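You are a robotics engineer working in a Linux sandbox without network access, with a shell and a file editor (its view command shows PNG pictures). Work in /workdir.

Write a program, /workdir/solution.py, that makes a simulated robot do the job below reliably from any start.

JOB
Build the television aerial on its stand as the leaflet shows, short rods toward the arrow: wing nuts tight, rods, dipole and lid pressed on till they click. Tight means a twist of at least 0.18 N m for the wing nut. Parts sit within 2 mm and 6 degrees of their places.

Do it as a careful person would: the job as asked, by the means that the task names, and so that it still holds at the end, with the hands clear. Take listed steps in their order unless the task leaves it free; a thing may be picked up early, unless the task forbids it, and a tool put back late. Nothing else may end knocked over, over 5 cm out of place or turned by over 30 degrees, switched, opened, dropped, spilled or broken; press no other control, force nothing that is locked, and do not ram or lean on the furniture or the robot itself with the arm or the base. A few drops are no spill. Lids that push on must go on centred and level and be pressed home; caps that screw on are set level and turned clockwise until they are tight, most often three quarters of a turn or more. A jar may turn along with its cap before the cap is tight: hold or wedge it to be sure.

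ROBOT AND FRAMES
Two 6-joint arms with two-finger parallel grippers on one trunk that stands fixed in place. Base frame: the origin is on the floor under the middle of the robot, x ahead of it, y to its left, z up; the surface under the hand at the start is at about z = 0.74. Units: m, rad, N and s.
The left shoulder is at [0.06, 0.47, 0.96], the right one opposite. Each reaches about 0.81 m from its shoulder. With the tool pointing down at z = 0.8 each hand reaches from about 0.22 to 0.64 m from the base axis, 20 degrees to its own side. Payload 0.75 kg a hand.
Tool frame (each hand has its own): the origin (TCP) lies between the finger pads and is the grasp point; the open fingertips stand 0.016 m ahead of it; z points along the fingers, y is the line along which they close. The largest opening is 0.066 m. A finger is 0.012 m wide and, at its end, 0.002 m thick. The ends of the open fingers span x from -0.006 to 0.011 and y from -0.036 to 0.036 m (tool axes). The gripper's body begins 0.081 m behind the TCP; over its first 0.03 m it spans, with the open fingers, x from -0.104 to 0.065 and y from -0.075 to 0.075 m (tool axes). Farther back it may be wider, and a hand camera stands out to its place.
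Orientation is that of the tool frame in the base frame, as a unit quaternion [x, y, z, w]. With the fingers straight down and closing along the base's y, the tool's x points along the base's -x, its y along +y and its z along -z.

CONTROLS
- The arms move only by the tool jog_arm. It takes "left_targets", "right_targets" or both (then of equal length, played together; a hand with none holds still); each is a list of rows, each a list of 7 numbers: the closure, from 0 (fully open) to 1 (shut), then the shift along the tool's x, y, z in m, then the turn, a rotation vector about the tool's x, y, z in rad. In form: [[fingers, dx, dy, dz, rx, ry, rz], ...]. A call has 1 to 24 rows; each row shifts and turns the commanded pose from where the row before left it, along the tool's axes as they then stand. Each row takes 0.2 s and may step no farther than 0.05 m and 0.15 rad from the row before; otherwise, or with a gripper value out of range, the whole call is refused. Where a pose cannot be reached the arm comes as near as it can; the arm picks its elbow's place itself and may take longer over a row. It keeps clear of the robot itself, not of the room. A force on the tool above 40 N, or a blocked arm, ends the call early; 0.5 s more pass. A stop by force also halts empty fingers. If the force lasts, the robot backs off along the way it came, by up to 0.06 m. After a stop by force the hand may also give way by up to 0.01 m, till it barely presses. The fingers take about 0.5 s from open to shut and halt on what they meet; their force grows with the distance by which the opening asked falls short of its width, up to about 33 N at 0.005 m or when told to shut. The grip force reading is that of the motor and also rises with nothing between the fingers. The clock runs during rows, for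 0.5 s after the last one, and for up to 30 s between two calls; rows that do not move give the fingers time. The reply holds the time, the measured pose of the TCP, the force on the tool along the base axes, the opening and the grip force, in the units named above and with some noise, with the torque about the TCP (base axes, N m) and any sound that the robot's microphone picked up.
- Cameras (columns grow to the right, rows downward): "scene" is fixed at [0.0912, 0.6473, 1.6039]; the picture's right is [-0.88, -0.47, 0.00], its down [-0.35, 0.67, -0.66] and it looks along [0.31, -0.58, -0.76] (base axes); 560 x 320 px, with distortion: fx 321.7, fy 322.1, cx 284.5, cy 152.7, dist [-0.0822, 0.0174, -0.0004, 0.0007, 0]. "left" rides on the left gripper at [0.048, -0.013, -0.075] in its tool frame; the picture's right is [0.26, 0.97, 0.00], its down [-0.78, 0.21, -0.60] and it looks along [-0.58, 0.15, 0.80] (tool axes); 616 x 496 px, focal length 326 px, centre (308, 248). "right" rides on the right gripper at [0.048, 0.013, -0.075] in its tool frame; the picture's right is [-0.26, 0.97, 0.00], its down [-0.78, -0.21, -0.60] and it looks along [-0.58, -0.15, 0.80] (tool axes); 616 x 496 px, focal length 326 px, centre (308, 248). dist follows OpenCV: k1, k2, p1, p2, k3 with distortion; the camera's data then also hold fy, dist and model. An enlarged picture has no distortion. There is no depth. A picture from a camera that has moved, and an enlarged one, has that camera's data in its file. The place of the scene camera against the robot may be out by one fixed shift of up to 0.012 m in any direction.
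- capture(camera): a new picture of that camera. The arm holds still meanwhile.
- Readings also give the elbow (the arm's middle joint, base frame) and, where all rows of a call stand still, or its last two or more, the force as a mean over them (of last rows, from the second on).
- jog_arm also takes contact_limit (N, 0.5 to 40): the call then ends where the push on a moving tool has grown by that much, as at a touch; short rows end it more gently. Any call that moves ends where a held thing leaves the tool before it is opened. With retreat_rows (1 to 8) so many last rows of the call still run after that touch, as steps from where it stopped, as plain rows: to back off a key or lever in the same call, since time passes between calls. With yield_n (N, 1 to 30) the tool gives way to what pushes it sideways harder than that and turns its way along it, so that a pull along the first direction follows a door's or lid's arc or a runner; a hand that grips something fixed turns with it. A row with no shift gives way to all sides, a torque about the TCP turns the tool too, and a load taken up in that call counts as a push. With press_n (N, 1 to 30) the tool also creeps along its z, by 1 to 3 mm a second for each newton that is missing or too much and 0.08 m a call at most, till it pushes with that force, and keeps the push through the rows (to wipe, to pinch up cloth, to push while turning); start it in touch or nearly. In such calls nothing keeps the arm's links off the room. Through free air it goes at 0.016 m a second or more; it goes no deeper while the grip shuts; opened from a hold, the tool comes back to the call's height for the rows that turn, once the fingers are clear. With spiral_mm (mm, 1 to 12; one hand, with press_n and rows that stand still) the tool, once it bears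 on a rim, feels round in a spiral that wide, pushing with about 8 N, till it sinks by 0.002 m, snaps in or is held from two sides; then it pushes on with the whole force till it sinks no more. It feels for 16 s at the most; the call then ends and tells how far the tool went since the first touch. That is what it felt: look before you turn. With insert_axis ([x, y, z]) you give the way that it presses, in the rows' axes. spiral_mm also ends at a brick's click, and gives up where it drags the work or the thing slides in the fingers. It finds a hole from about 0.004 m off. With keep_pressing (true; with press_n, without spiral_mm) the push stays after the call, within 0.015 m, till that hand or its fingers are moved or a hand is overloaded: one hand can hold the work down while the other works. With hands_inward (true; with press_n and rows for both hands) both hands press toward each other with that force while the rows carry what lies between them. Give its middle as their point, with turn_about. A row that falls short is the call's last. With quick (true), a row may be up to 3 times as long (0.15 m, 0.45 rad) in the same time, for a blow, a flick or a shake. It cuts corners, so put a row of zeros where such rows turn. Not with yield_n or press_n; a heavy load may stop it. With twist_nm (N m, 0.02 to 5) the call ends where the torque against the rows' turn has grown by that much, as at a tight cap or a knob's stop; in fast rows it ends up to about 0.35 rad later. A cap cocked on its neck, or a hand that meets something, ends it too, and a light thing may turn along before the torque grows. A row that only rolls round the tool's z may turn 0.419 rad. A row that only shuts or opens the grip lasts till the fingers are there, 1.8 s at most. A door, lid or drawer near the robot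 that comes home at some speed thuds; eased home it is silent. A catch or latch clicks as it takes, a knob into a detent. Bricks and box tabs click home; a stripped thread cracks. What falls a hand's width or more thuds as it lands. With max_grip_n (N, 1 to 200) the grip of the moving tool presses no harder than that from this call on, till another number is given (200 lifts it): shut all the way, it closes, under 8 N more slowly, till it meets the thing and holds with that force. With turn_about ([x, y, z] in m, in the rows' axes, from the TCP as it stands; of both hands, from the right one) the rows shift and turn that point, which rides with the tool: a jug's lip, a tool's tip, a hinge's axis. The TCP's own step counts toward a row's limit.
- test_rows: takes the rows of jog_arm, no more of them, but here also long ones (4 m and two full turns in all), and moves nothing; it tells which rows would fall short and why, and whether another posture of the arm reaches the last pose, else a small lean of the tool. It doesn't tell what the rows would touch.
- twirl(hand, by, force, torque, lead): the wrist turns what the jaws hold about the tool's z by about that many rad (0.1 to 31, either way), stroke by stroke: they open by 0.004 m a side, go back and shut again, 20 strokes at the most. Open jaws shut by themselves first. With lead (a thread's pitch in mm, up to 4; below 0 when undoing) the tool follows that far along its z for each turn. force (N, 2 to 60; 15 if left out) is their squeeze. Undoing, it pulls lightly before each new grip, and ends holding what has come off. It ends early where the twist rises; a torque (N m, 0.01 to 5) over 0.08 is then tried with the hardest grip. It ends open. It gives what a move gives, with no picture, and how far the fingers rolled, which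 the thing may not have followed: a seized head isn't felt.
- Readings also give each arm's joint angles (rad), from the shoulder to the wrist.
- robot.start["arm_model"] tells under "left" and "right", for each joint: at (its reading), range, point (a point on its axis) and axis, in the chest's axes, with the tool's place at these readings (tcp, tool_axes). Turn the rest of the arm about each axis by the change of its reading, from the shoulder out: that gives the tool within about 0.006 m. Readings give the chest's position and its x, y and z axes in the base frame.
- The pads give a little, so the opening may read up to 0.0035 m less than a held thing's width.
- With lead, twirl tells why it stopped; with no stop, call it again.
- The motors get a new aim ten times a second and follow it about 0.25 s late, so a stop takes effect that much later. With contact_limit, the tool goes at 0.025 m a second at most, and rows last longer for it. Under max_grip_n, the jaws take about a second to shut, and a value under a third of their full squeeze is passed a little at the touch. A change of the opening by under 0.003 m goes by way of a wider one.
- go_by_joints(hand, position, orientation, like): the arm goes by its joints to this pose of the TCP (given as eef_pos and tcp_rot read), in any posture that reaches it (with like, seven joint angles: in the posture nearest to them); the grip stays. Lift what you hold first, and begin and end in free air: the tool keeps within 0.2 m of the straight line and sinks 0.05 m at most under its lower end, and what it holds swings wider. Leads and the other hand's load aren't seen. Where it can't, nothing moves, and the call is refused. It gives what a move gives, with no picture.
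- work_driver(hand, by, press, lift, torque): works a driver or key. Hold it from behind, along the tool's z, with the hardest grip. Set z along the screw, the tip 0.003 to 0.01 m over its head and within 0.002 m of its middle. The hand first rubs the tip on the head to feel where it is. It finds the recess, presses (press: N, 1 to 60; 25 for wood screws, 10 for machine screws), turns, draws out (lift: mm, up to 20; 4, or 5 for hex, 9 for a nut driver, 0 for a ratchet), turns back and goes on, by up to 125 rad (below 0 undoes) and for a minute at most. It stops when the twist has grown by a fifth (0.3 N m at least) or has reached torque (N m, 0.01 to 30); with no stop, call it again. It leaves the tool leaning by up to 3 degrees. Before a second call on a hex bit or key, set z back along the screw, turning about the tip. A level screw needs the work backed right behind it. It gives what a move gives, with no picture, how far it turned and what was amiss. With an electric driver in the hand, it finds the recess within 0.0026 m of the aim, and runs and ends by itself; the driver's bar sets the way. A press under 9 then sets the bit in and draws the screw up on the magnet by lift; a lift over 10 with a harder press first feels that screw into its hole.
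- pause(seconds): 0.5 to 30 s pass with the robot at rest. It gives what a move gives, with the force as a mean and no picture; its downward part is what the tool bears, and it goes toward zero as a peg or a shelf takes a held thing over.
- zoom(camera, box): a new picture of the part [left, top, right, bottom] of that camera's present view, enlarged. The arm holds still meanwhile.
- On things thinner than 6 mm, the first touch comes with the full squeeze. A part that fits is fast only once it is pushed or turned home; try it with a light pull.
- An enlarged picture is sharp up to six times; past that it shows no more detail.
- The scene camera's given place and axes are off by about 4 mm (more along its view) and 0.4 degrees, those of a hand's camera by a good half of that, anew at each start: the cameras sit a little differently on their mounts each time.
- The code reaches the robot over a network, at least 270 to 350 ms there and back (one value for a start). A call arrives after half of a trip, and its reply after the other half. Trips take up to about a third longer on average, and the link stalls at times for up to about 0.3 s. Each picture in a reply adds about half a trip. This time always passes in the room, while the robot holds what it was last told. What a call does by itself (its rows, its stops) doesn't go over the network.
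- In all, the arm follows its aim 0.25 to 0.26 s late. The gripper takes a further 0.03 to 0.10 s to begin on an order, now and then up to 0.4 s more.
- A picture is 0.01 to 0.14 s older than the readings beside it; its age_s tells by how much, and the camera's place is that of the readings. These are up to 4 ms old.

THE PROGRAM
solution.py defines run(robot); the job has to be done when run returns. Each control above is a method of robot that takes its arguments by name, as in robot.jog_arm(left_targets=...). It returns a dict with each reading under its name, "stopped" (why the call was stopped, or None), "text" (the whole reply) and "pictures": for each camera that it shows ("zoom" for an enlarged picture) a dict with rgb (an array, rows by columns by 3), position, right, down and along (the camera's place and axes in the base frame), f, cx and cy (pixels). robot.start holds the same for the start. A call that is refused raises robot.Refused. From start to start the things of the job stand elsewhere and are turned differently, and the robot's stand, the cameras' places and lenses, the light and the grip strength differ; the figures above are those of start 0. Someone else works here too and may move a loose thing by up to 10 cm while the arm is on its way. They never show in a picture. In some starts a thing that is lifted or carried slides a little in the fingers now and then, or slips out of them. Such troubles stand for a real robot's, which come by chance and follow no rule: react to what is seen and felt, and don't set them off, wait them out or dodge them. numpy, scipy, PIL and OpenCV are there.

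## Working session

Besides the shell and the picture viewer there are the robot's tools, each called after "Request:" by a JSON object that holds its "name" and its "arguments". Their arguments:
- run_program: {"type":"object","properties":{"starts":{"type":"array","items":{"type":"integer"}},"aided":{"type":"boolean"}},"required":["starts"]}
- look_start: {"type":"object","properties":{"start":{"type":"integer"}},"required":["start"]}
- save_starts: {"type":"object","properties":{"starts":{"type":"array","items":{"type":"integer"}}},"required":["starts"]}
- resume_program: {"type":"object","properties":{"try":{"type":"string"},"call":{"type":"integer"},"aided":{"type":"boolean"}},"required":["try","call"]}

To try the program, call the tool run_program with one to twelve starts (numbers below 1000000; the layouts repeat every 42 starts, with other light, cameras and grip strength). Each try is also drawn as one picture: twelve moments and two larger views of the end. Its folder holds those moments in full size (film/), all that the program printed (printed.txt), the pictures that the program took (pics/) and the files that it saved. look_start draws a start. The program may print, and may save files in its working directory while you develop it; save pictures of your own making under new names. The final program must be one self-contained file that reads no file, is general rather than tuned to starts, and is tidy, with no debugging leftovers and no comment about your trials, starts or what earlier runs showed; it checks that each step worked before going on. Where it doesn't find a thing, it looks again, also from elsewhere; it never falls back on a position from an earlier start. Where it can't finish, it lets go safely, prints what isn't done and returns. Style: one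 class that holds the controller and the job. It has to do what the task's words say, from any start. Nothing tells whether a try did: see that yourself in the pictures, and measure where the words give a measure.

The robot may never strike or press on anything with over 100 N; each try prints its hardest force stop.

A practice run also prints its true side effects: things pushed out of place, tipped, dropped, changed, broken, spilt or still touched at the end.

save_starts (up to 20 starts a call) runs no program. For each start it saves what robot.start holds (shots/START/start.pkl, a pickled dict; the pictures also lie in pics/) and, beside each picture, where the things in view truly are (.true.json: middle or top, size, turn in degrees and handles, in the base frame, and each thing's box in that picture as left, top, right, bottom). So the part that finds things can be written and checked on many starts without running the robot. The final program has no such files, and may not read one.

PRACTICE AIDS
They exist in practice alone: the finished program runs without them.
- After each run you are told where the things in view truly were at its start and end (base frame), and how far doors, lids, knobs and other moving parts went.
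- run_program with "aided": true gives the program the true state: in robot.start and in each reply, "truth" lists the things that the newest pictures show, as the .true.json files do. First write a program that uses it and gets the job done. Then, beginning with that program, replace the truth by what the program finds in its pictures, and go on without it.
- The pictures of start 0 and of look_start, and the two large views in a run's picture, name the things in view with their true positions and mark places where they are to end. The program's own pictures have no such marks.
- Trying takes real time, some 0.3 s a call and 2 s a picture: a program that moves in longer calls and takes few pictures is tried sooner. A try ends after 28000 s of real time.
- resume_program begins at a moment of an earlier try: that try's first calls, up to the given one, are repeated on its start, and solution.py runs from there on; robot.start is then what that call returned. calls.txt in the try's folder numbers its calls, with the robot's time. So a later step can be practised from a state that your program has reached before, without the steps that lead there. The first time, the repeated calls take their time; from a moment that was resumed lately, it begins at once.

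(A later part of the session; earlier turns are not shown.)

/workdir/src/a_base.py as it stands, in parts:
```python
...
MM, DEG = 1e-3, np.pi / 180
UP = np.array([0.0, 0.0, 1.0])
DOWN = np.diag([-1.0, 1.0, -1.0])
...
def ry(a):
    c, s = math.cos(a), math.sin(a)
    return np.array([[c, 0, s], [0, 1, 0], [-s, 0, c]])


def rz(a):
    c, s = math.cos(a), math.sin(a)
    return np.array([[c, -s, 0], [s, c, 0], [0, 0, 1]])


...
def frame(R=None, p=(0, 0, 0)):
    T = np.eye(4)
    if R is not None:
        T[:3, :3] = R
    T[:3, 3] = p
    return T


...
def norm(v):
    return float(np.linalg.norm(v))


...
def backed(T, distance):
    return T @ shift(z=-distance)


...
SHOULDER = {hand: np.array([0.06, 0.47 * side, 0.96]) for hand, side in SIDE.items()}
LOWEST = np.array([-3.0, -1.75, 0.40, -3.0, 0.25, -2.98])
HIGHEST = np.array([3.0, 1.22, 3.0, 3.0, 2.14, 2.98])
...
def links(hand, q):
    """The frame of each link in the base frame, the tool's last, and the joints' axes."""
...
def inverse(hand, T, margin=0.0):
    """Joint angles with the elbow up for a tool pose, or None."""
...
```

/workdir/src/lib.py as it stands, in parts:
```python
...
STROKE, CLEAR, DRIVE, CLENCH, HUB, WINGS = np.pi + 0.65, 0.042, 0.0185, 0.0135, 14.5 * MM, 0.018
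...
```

```bash
cd /workdir && sed -n '/^# -.* the arms/,$p' src/a_base.py | head -90; cat > dev/tr4.py <<'EOF'
exec(open('/workdir/dev/plan.py').read())
hand='left'
for seat in ((0.51,0.0,0.851),(0.52,0.0,0.851),(0.51,0.025,0.851)):
    seat=np.array(seat); d=seat-SHOULDER[hand]; br=math.atan2(d[1],d[0])+np.pi; out=[]
    for s in (5,7.5,10,12.5,15,17.5,20,25):
        slant=s*DEG; R = rz(br) @ ry(slant) @ DOWN
        tips = max(0.002 + 0.023 * math.sin(slant), 0.007)
        T = frame(R, seat + WINGS * UP - (0.0157 - (WINGS - tips) / math.cos(slant)) * R[:, 2])
        q=inverse(hand,T,-2); q2=inverse(hand,backed(T,0.035),-2); out.append((s,None if q is None else round(float(q[2]),2),None if q2 is None else round(float(q2[2]),2)))
    print(seat,out)
print(LOWEST,HIGHEST)
for a in np.arange(0,1.1,0.1):
    q=np.array([0,1,a,0,1,0]); L=links(hand,q)[0]; print(round(a,1), round(norm(L[4][:3,3]-L[1][:3,3])*1e3,1),end='; ')
EOF
cd tmp; python3 ../dev/tr4.py; cd ..; python3 dev/scr.py 038 | head -50
```

```text
# ---------------------------------------------------------------- the arms
HANDS = ('left', 'right')
OTHER = {'left': 'right', 'right': 'left'}
SIDE = {'left': 1.0, 'right': -1.0}
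SHOULDER = {hand: np.array([0.06, 0.47 * side, 0.96]) for hand, side in SIDE.items()}
LOWEST = np.array([-3.0, -1.75, 0.40, -3.0, 0.25, -2.98])
HIGHEST = np.array([3.0, 1.22, 3.0, 3.0, 2.14, 2.98])
LINKS = ((0, 0, 0), (0, 0, 0), (0.0595, 0, 0.3), (0, 0, 0.2), (0, 0, 0.1), (0, 0, 0.1998))
MASSES = (0.0, 0.8, 0.35, 0.4, 0.1, 0.6)
MASS_PLACES = np.array([(0, 0, 0), (0.02, 0, 0.2), (0, 0, 0.1), (0, 0, 0.05), (0, 0, 0.05), (0, 0, -0.075)])
OPENING = 0.066
PAD = np.array([3.5, 0, 12]) * MM


def links(hand, q):
    """The frame of each link in the base frame, the tool's last, and the joints' axes."""
    T, frames, axes = frame(None, SHOULDER[hand]), [], []
    for i, link in enumerate(LINKS):
        rolls = i in (0, 3, 5)
        T = T @ frame(rz(-SIDE[hand] * q[i]) if rolls else ry(q[i]), link)
        frames.append(T)
        axes.append(-SIDE[hand] * T[:3, 2] if rolls else T[:3, 1])
    return np.array(frames), np.array(axes)


def forward(hand, q):
    return links(hand, q)[0][-1]


def jacobian(hand, q):
    """The tool's nudge for a turn of each joint."""
    frames, axes = links(hand, q)
    R = frames[-1, :3, :3]
    return np.hstack([np.cross(axes, frames[-1, :3, 3] - frames[:, :3, 3]) @ R, axes @ R]).T


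def gravity_load(hand, q):
    frames, axes = links(hand, q)
    places = np.einsum('kij,kj->ki', frames[:, :3, :3], MASS_PLACES) + frames[:, :3, 3]
    moments = [(np.array(MASSES[i:]) @ (places[i:] - frames[i, :3, 3])) for i in range(6)]
    return (np.cross(moments, -9.8 * UP) * axes).sum(1)


def within_range(q, margin):
    return (q >= LOWEST + margin).all() and (q <= HIGHEST - margin).all()


def inverse(hand, T, margin=0.0):
    """Joint angles with the elbow up for a tool pose, or None."""
    x, y, z = T[:3, 3] - 0.1998 * T[:3, 2] - SHOULDER[hand]
    upper, bend = math.hypot(0.0595, 0.3), math.atan2(0.0595, 0.3)
    cosine = (x * x + y * y + z * z - upper ** 2 - 0.09) / (0.6 * upper)
    if abs(cosine) > 1:
        return None
    waist, elbow = math.atan2(y, x), math.acos(cosine)
    shoulder = math.atan2(math.hypot(x, y), z) - math.atan2(0.3 * math.sin(elbow), upper + 0.3 * cosine) - bend
    M, s = (rz(waist) @ ry(shoulder + elbow + bend)).T @ T[:3, :3], -SIDE[hand]
    q = np.array([s * waist, shoulder, elbow + bend, s * math.atan2(M[1, 2], M[0, 2]), tilt(M), s * math.atan2(M[2, 1], -M[2, 0])])
    return q if within_range(q, margin) else None


def read_pose(reply, hand):
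    return frame(Rotation.from_quat(reply[hand + '_tcp_rot']).as_matrix(), reply[hand + '_eef_pos'])


def joints_at(hand, q, T):
    """The joint angles near q that give the tool pose T."""
    for _ in range(2):
        q = q + np.linalg.lstsq(jacobian(hand, q), offset(forward(hand, q), T), rcond=1e-3)[0]
    return q


def read_joints(reply, hand):
    """Joint angles from the coarse joint readings, made finer by the tool's pose."""
    q = np.delete(np.array(reply[hand + '_joint angles'], float), 2)
    weight = 1 / np.array([1e-4, 1e-4, 1e-4, 8e-4, 8e-4, 8e-4])
    J = jacobian(hand, q) * weight[:, None]
    return q + np.linalg.solve(J.T @ J + np.eye(6) / 8e-4 ** 2, J.T @ (weight * offset(forward(hand, q), read_pose(reply, hand))))


def camera_pose(picture):
    u, _, v = np.linalg.svd(np.array([picture['right'], picture['down'], picture['along']], float).T)
    return frame(u @ v, picture['position'])


[0.51 0.   0.85] [(5, None, None), (7.5, None, None), (10, None, None), (12.5, None, None), (15, None, 0.29), (17.5, 0.52, 0.58), (20, 0.67, 0.73), (25, 0.88, 0.95)]
[0.52 0.   0.85] [(5, None, None), (7.5, None, None), (10, None, None), (12.5, None, None), (15, None, None), (17.5, 0.3, 0.44), (20, 0.56, 0.64), (25, 0.81, 0.89)]
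[0.51 0.03 0.85] [(5, None, None), (7.5, None, None), (10, None, None), (12.5, 0.51, 0.51), (15, 0.66, 0.68), (17.5, 0.78, 0.81), (20, 0.87, 0.92), (25, 1.03, 1.1)]
[-3.   -1.75  0.4  -3.    0.25 -2.98] [3.   1.22 3.   3.   2.14 2.98]
0.0 602.9; 0.1 605.1; 0.2 605.8; 0.3 605.0; 0.4 602.7; 0.5 598.8; 0.6 593.5; 0.7 586.7; 0.8 578.4; 0.9 568.7; 1.0 557.5; 038 0 235 nut 2 l c 3.2 room 2.4 lean 25 str 62 app 7 off 3.1 z -0.2 [526, -1] does not get tight
038 0 441 nut 2 r c 3.7 room 4.1 lean 25 str 7 app 7 off 11.3 z 0.0 [532, -24] does not get tight
038 0 535 nut 2 r c 3.7 room 4.3 lean 25 str 7 app 7 off 11.4 z 1.0 [532, -20] does not get tight
038 0 623 nut 2 r c 4.0 room 4.3 lean 25 str 7 app 7 off 12.0 z 2.0 [531, -24] does not get tight
038 0 711 nut 2 r c 4.0 room 4.4 lean 25 str 9 app 7 off 10.6 z 1.4 [531, -21] does not get tight
038 0 810 nut 2 r c 4.0 room 4.5 lean 25 str 8 app 6 off 9.6 z -0.2 [522, -17] does not get tight
038 0 1012 nut 2 r c 1.2 room 2.5 lean 15 str 13 app 1 off 1.7 z -1.3 [510, -67] ok
038 0 1130 nut 1 l c 0.4 room 2.8 lean 5 str 13 app 1 off 1.8 z -0.8 [498, 221] ok
038 1 455 nut 2 r c 3.5 room 2.3 lean 25 str 42 app 7 off 5.0 z -2.8 [523, -16] does not get tight
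038 1 646 nut 2 r c 3.3 room 2.7 lean 25 str 25 app 7 off 5.3 z -1.3 [510, 7] does not get tight
038 1 815 nut 2 l c 3.6 room 3.6 lean 25 str 154 app 7 off 1.6 z -1.0 [534, 2] does not get tight
038 1 1205 nut 2 r c 4.6 room 2.7 lean 30 str 14 app 7 off 8.6 z 1.6 [555, -23] does not get tight
038 1 1314 nut 2 r c 4.8 room 2.7 lean 30 str 10 app 7 off 8.9 z 0.7 [559, -18] does not get tight
038 1 1418 nut 2 r c 5.3 room 2.7 lean 30 str 8 app 7 off 15.8 z -0.6 [556, -17] does not get tight
038 1 1570 nut 3 l c 3.0 room 2.7 lean 25 str 20 app 2 off 2.4 z -0.4 [554, 56] ok
038 2 406 nut 3 l c 0.1 room 5.7 lean 0 str 13 app 1 off 1.6 z 0.1 [457, 97] ok
038 2 491 nut 2 l c 0.0 room 3.1 lean 0 str 15 app 1 off 1.4 z 0.3 [461, 152] ok
038 2 638 nut 1 l c 0.2 room 2.6 lean 5 str 13 app 1 off 1.8 z -0.1 [461, 392] ok
038 6 200 nut 2 l c 1.5 room 4.4 lean 15 str 16 app 2 off 1.7 z 0.5 [496, 56] ok
038 6 301 nut 1 l c 0.4 room 2.9 lean 10 str 14 app 1 off 1.3 z 0.1 [505, 110] ok
038 6 583 nut 3 l c 0.4 room 2.7 lean 5 str 13 app 1 off 2.1 z 0.0 [511, 344] ok
038 8 190 nut 3 l c 2.1 room 4.3 lean 20 str 18 app 6 off 4.0 z 0.0 [510, 46] ok
038 8 335 nut 1 l c 0.7 room 2.5 lean 10 str 15 app 2 off 3.1 z 0.2 [512, 94] ok
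038 8 464 nut 2 l c 0.2 room 2.5 lean 5 str 14 app 1 off 1.8 z -0.6 [513, 335] ok
038 9 208 nut 1 r c 1.6 room 4.9 lean 15 str 17 app 3 off 3.1 z 0.3 [454, -14] ok
038 9 325 nut 3 l c 0.6 room 3.1 lean 10 str 14 app 1 off 1.1 z -0.4 [457, 42] ok
038 9 454 nut 2 l c 0.4 room 2.1 lean 5 str 13 app 1 off 1.2 z 0.2 [461, 281] ok
038 10 261 nut 2 r c 3.3 room 2.3 lean 25 str 17 app 7 off 4.5 z -2.6 [508, -8] does not get tight
038 10 376 nut 2 r c 3.1 room 2.7 lean 25 str 18 app 6 off 3.2 z -1.8 [500, -1] ok
038 10 595 nut 1 l c 1.6 room 2.5 lean 15 str 16 app 1 off 1.5 z -0.1 [501, 45] ok
038 10 1012 nut 3 l c 0.3 room 2.9 lean 0 str 0 app 0 off 0.0 z 0.0 None stayed on its seat
038 12 156 nut 1 l c 1.4 room 3.5 lean 15 str 13 app 1 off 2.6 z -1.4 [442, 8] ok
038 12 271 nut 3 l c 0.2 room 4.6 lean 5 str 14 app 1 off 2.4 z -0.5 [446, 58] ok
038 12 449 nut 2 r c 0.3 room 2.3 lean 5 str 14 app 1 off 0.8 z 0.2 [458, -234] ok
038 15 220 nut 3 l c 1.7 room 2.2 lean 15 str 13 app 1 off 2.9 z 0.5 [476, 25] ok
038 15 305 nut 2 r c 1.6 room 5.0 lean 15 str 13 app 1 off 1.3 z 0.3 [472, -28] ok
038 15 428 nut 1 l c 0.2 room 2.5 lean 5 str 14 app 1 off 1.1 z -0.2 [518, 263] ok
038 20 271 nut 1 l c 0.1 room 3.9 lean 5 str 14 app 1 off 1.7 z -0.0 [460, 82] ok
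038 20 359 nut 2 l c 0.0 room 5.7 lean 0 str 14 app 1 off 1.8 z -0.0 [461, 130] ok
038 20 516 nut 3 l c 0.2 room 2.5 lean 5 str 16 app 1 off 1.8 z 0.2 [461, 370] ok
038 21 233 nut 3 l c 0.7 room 3.4 lean 10 str 14 app 1 off 1.5 z 1.0 [509, 103] ok
038 21 314 nut 1 l c 0.1 room 4.1 lean 5 str 16 app 2 off 2.0 z -1.0 [525, 167] ok
038 21 482 nut 2 l c 0.2 room 2.5 lean 5 str 13 app 1 off 1.2 z 0.0 [525, 407] ok
038 22 222 nut 2 l c 3.6 room 5.2 lean 25 str 22 app 7 off 3.5 z -1.9 [527, 22] does not get tight
038 22 349 nut 2 l c 3.6 room 2.3 lean 25 str 34 app 5 off 2.6 z 0.8 [520, 12] ok
038 22 537 nut 1 r c 2.5 room 5.2 lean 20 str 46 app 7 off 4.2 z -0.7 [526, -30] does not get tight
038 22 766 nut 1 r c 3.1 room 2.3 lean 25 str 35 app 7 off 5.1 z -1.4 [542, -39] does not get tight
038 22 902 nut 1 r c 3.2 room 2.4 lean 25 str 30 app 7 off 4.9 z -1.5 [548, -31] does not get tight
038 22 1044 nut 1 r c 3.7 room 2.4 lean 25 str 27 app 7 off 4.6 z -0.6 [547, -18] does not get tight
038 22 1187 nut 1 r c 4.4 room 2.6 lean 30 str 33 app 7 off 3.0 z -0.7 [562, -17] does not get tight
```

```bash
cd /workdir && grep -E "stroke|back off|tighten" runs/040_start10/log.txt | sed -n '1,18p' | sed 's/M \[[^]]*\]//; s/  */ /g' | cut -c1-190; awk '$1>=318 && $1<=324' runs/040_start10/trace.txt | cut -c1-210; echo; grep -E "stroke|back off|tighten" runs/040_start8/log.txt | sed -n '1,30p' | sed 's/M \[[^]]*\]//; s/  */ /g' | cut -c1-190
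```

```text
[302] stroke 0 twist 0.01 off [-1. -1.1 2.2 0.7 -0.4 0. ] F [1.8, -0.9, 4.1] w 0.023 1.3 lag [-0. -0. -8. 2. 3. 13.] tool [504.5 6.2 877.9]
[303] back off [-1.6 1.4 2.6 -1.3 -0.2 -0. ] F [1.4, -0.6, 2.2] w 0.0415 0.1 lag [-1. 1. -8. 4. 6. -6.] tool [509.1 12.9 875.8]
[304] stroke 1 twist 0.10 off [-4.2 1.3 1.2 0.7 -0.2 0. ] F [-4.3, 1.1, 2.2] w 0.0239 3.2 lag [ 4. 5. -6. 3. 6. 22.] tool [503.3 2.9 880. ]
[305] back off [-2.2 1.8 3.3 -1.4 -0.9 -0. ] F [-5.2, 5.3, -1.0] w 0.0419 0.0 lag [ 0. 6. -5. 0. 7. -5.] tool [509. 13.3 874.8]
[306] stroke 2 twist 0.08 off [-7.8 5.2 -1.7 0.3 -0.6 0. ] F [-2.5, -0.8, 0.7] w 0.0229 0.1 lag [ 9. 7. -6. 7. 3. 11.] tool [502. -1. 884.4]
[318] stroke 0 twist 0.02 off [-0.8 -1.7 1.4 0.8 -0.4 0. ] F [1.4, -1.9, 1.9] w 0.0232 0.3 lag [-1. -2. -4. 3. 3. 13.] tool [504. 7.1 878.3]
[319] back off [-1.9 1.4 2. -1.1 -0.3 -0. ] F [-0.6, -0.5, 1.2] w 0.0421 0.2 lag [ -1. -1. -5. 2. 1. -11.] tool [508.9 13.4 876.1]
[320] stroke 1 twist 0.13 off [-2.7 2.1 -1.9 0.7 -0.3 0. ] F [-2.4, 1.2, 8.3] w 0.0277 13.9 lag [ 0. 2. -10. 5. 14. 8.] tool [504. 4.4 883. ]
[321] back off [ 0.4 -0.2 0.2 -0.9 -0.4 -0. ] F [-2.9, 2.5, -0.6] w 0.0414 0.0 lag [-0. 2. -9. 3. 5. -9.] tool [509.2 11.7 878.9]
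[322] stroke 2 twist 0.03 off [-3.3 1.1 -0. 0.7 -0.1 0. ] F [-5.6, 2.0, 0.2] w 0.0233 1.7 lag [ 4. 3. -3. 2. 5. 20.] tool [503.4 3.9 880.9]
[323] back off [-0.8 0.8 0.5 -1.3 -0.7 -0. ] F [-5.0, 5.1, 0.1] w 0.0422 0.1 lag [ 0. 4. -9. 2. 10. -9.] tool [508.7 12.8 878. ]
[324] stroke 3 twist 0.04 off [-5.5 3.3 -1.7 0.4 -0.4 0. ] F [-5.4, 1.9, 0.2] w 0.0232 0.6 lag [ 6. 3. -6. 6. 8. 19.] tool [502.6 1.7 883.5]
[325] back off [ 0.1 -2. -0.6 -0.7 -0.4 -0. ] F [2.4, -1.0, 0.7] w 0.0421 0.1 lag [ 0. 3. -9. 2. 4. -9.] tool [510.7 11.8 880.1]
[326] stroke 4 twist 0.07 off [-4.8 1.9 -0.3 0.7 -0.2 0. ] F [-3.1, 0.0, 0.8] w 0.0227 0.0 lag [ 6. 4. -6. 1. 4. 12.] tool [502.5 2.6 881.6]
[327] back off [-1.1 1.4 2.5 -1.3 -0.6 -0. ] F [-0.7, 2.0, 0.3] w 0.0422 0.1 lag [ 1. 5. -3. 4. -1. -6.] tool [508.5 12.5 875.9]
[328] stroke 5 twist 0.06 off [-6.2 3. -2.2 0.8 -0.4 0. ] F [-4.0, 0.5, 1.6] w 0.0231 1.6 lag [ 7. 5. -4. 6. 6. 16.] tool [501.7 1.7 883.8]
[329] back off [-1. -0.9 -1.5 -1.4 -0.8 -0. ] F [-7.0, 6.8, -0.2] w 0.0421 0.1 lag [ -1. 6. -10. 2. 11. -7.] tool [509.9 13.4 880.3]
[330] stroke 6 twist 0.06 off [-7.7 2.9 -0.4 0.6 -0.5 0. ] F [-1.1, -2.1, 1.3] w 0.0227 0.5 lag [ 8. 6. -6. 6. 8. 17.] tool [500.8 0.2 882.3]
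318 jog_arm {'left_targets': 5, 'quick': True, 'twist_nm': 0.25} 555.9 [0.5076, 0.0062, 0.8802] [0.752, 0.88, 0.0, 0.838, 0.19, 1.026, -1.775] [1.4, -1.9, 1.9] [0.1, 0.14, -0.01] 0.0232
319 jog_arm {'left_targets': 11, 'quick': True} 559.2 [0.5111, 0.0112, 0.8783] [0.742, 0.881, 0.0, 0.84, 0.199, 1.028, 1.984] [-0.6, -0.5, 1.2] [-0.03, -0.08, -0.01] 0.0421
320 jog_arm {'left_targets': 11, 'quick': True, 'twist_nm': 0.25} 563.0 [0.5074, 0.0036, 0.8849] [0.756, 0.885, 0.0, 0.815, 0.187, 1.042, -1.756] [-2.4, 1.2, 8.3] [-0.02, 0.02, 0.13] 0.0277
321 jog_arm {'left_targets': 11, 'quick': True} 566.8 [0.5114, 0.0095, 0.8811] [0.744, 0.885, 0.0, 0.827, 0.195, 1.037, 2.011] [-2.9, 2.5, -0.6] [-0.11, -0.06, 0.01] 0.0414
322 jog_arm {'left_targets': 11, 'quick': True, 'twist_nm': 0.25} 570.1 [0.5069, 0.0032, 0.8828] [0.759, 0.885, 0.0, 0.82, 0.183, 1.035, -1.745] [-5.6, 2.0, 0.2] [-0.14, -0.01, 0.01] 0.0233
323 jog_arm {'left_targets': 11, 'quick': True} 574.3 [0.5109, 0.0106, 0.8801] [0.744, 0.885, 0.0, 0.824, 0.192, 1.045, 2.009] [-5.0, 5.1, 0.1] [-0.1, -0.05, 0.05] 0.0422
324 jog_arm {'left_targets': 11, 'quick': True, 'twist_nm': 0.25} 578.0 [0.5061, 0.001, 0.8854] [0.761, 0.885, 0.0, 0.813, 0.188, 1.037, -1.745] [-5.4, 1.9, 0.2] [-0.09, -0.01, 0.03] 0.0232

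[171] stroke 0 twist 0.05 off [ 2.4 1.2 -1. 1.2 0. 0. ] F [-3.1, 4.3, 0.6] w 0.0213 0.8 lag [-3. -1. -7. 3. 3. 14.] tool [509.5 59.2 878.4]
[172] back off [ 0.3 -0.6 0.5 -1.1 -0.6 -0. ] F [-6.2, 5.1, -0.2] w 0.0422 0.0 lag [ 2. 0. -3. 3. 2. -18.] tool [511.7 63.4 876.7]
[173] stroke 1 twist 0.09 off [ 3.7 0.2 -0.2 1.5 0.3 0. ] F [0.2, 1.4, 4.8] w 0.0216 1.4 lag [ -4. 0. -11. -2. -0. 11.] tool [510.2 60.7 877.5]
[174] back off [-0.9 -0. -0.7 -1.5 -0.8 -0. ] F [-7.1, 6.3, 0.1] w 0.0417 0.0 lag [ 0. 0. -5. 4. 7. -15.] tool [511.2 64.9 877.7]
[175] stroke 2 twist 0.09 off [ 4.1 -0.4 0.7 1.5 0.3 0. ] F [2.3, -0.5, 6.0] w 0.0212 2.5 lag [ -6. 0. -12. -1. 3. 10.] tool [510.4 61.3 876.6]
[176] back off [ 0.4 -0.8 -1.5 -1.3 -0.6 -0. ] F [-0.9, 0.2, 0.7] w 0.0422 0.1 lag [ 0. 2. -14. 5. 14. -18.] tool [511.4 63.5 878.7]
[177] stroke 3 twist 0.01 off [ 3.3 -2.4 3.2 1.9 0.2 0. ] F [-3.1, 3.2, -0.8] w 0.0214 1.4 lag [ -6. 2. -13. 0. 7. 2.] tool [509.2 62.1 873.6]
[178] back off [ 0. 1.2 3.4 -1.4 -0.8 -0. ] F [-1.3, 0.5, 1.1] w 0.0423 0.0 lag [ 2. 4. -8. 3. 5. -16.] tool [510.7 63.9 873.5]
[179] stroke 4 twist 0.09 off [ 3.4 -0.9 -0.2 1.9 0.2 0. ] F [2.2, -1.1, 1.8] w 0.0213 1.2 lag [ -3. 2. -12. -3. 5. 8.] tool [509.3 61.4 877.2]
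[180] back off [-0.2 -1.4 -2.5 -1.5 -0.8 -0. ] F [-2.3, 2.8, -0.4] w 0.0422 0.0 lag [ 1. 4. -18. 3. 14. -11.] tool [511.8 64.1 879.8]
[181] stroke 5 twist -0.00 off [ 0.6 -1.6 2.1 1.9 -0. 0. ] F [1.7, -1.1, 1.0] w 0.0208 0.1 lag [ -1. 1. -12. 1. 3. 5.] tool [507.2 60. 874.5]
[182] back off [-0.1 0.7 1.6 -1.4 -0.7 -0. ] F [0.6, 0.0, 0.5] w 0.0415 0.0 lag [ 1. 2. -10. 3. 4. -16.] tool [510.8 64.1 875.4]
[183] stroke 6 twist 0.03 off [ 3.4 -1.4 1.9 1.8 0. 0. ] F [2.9, -1.3, 5.6] w 0.0214 1.9 lag [ -6. 2. -10. 2. -3. 13.] tool [509.5 61.5 875.1]
[184] back off [-0.8 0.9 0.7 -1.7 -0.8 -0. ] F [0.7, -0.2, 0.0] w 0.0428 0.0 lag [ -0. 2. -8. 5. 6. -16.] tool [510.6 65. 876.2]
[185] stroke 7 twist 0.03 off [ 1.7 -1.2 -0.7 2.2 0. 0. ] F [-4.7, 5.6, -0.1] w 0.0213 0.0 lag [ -3. 2. -17. 1. 16. -1.] tool [507.7 60.7 877.5]
[186] back off [ 0.5 -0.2 1.3 -1.3 -0.7 -0. ] F [-0.5, 0.6, 0.8] w 0.0414 0.0 lag [ 1. 4. -6. 4. 1. -13.] tool [511.4 63.3 875.9]
[187] stroke 8 twist 0.04 off [ 1.9 -0.3 -1.4 2. 0.1 0. ] F [-4.2, 5.3, -1.3] w 0.0214 1.1 lag [ -2. 2. -15. 0. 6. 10.] tool [508.2 60.2 878.3]
[188] back off [ 0.4 -0.3 -0.5 -1.4 -0.7 -0. ] F [-0.9, -0.3, -0.3] w 0.0423 0.1 lag [ 1. 4. -8. 5. 1. -12.] tool [511.1 63.5 877.7]
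[189] stroke 9 twist 0.06 off [ 4.6 -2.1 0.2 2.2 0.3 0. ] F [0.2, 1.8, 2.8] w 0.0213 1.9 lag [ -6. 2. -14. -3. 4. 9.] tool [509.7 63. 876.7]
[190] back off [-0.2 1.2 0.5 -1.8 -0.8 -0. ] F [-2.7, 3.2, -0.1] w 0.0422 0.0 lag [ 1. 4. -9. 6. 4. -10.] tool [510.2 64.4 876.3]
[191] stroke 10 twist 0.01 off [ 2. -1.7 -0.4 2.3 -0. 0. ] F [-6.2, 7.6, -1.3] w 0.0209 0.1 lag [ -2. 5. -17. 3. 14. 0.] tool [507.7 61.3 877.1]
[192] back off [-0.1 -0.8 0.2 -1.4 -0.8 -0. ] F [-1.4, 0.3, -0.2] w 0.0418 0.1 lag [ 1. 6. -10. 5. 3. -14.] tool [511.9 63.8 877.1]
[193] stroke 11 twist 0.06 off [ 1.9 -0.8 0.2 2.1 0. 0. ] F [-1.5, 2.7, 0.3] w 0.0216 1.4 lag [ -2. 6. -16. 2. 5. 8.] tool [508.3 60.3 876.7]
[194] back off [ 0.1 1.1 0.8 -1.8 -0.8 -0. ] F [-2.6, 2.6, 0.0] w 0.0423 0.1 lag [ 1. 7. -10. 7. 5. -13.] tool [510.2 64.2 876.1]
[195] stroke 12 twist 0.09 off [ 2.3 -0.6 0.7 1.9 0. 0. ] F [2.4, -1.8, 2.1] w 0.0215 2.3 lag [ -3. 5. -10. 4. -0. 7.] tool [508.8 60.4 876.3]
[196] back off [-1.1 0.2 1.2 -1.6 -0.9 -0. ] F [-1.4, 1.7, 0.7] w 0.0415 0.1 lag [ 0. 5. -3. 6. -1. -8.] tool [511.5 65. 875.8]
[197] stroke 13 twist -0.02 off [-0.4 0.7 -1.7 -0.6 0.4 -0. ] F [-2.8, 3.8, -0.6] w 0.0214 0.0 lag [0. 0. 0. 0. 0. 0.] tool [513.4 61.9 879.7]
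[198] tighten twist 0.44 at -0.64 off [-0.7 1.1 -2.3 -0.5 0.5 -0. ] F [0.5, 0.0, 4.1] w 0.0157 10.7 lag [-3. -0. -2. 2. 8. 39.] tool [513.5 62.1 880.3]
[271] stroke 0 twist 0.05 off [ 1.6 0.6 -0.9 0.9 -0.2 0. ] F [-5.7, 3.6, -1.3] w 0.0203 1.0 lag [ -2. -11. 1. 1. -4. 17.] tool [510.2 107.6 874.4]
[272] back off [-0.4 -0.3 0.9 -1. -0.1 -0. ] F [-3.8, 3.0, -0.6] w 0.0423 0.1 lag [ 1. -9. 5. 4. -7. -5.] tool [512.9 112.8 872.5]
```

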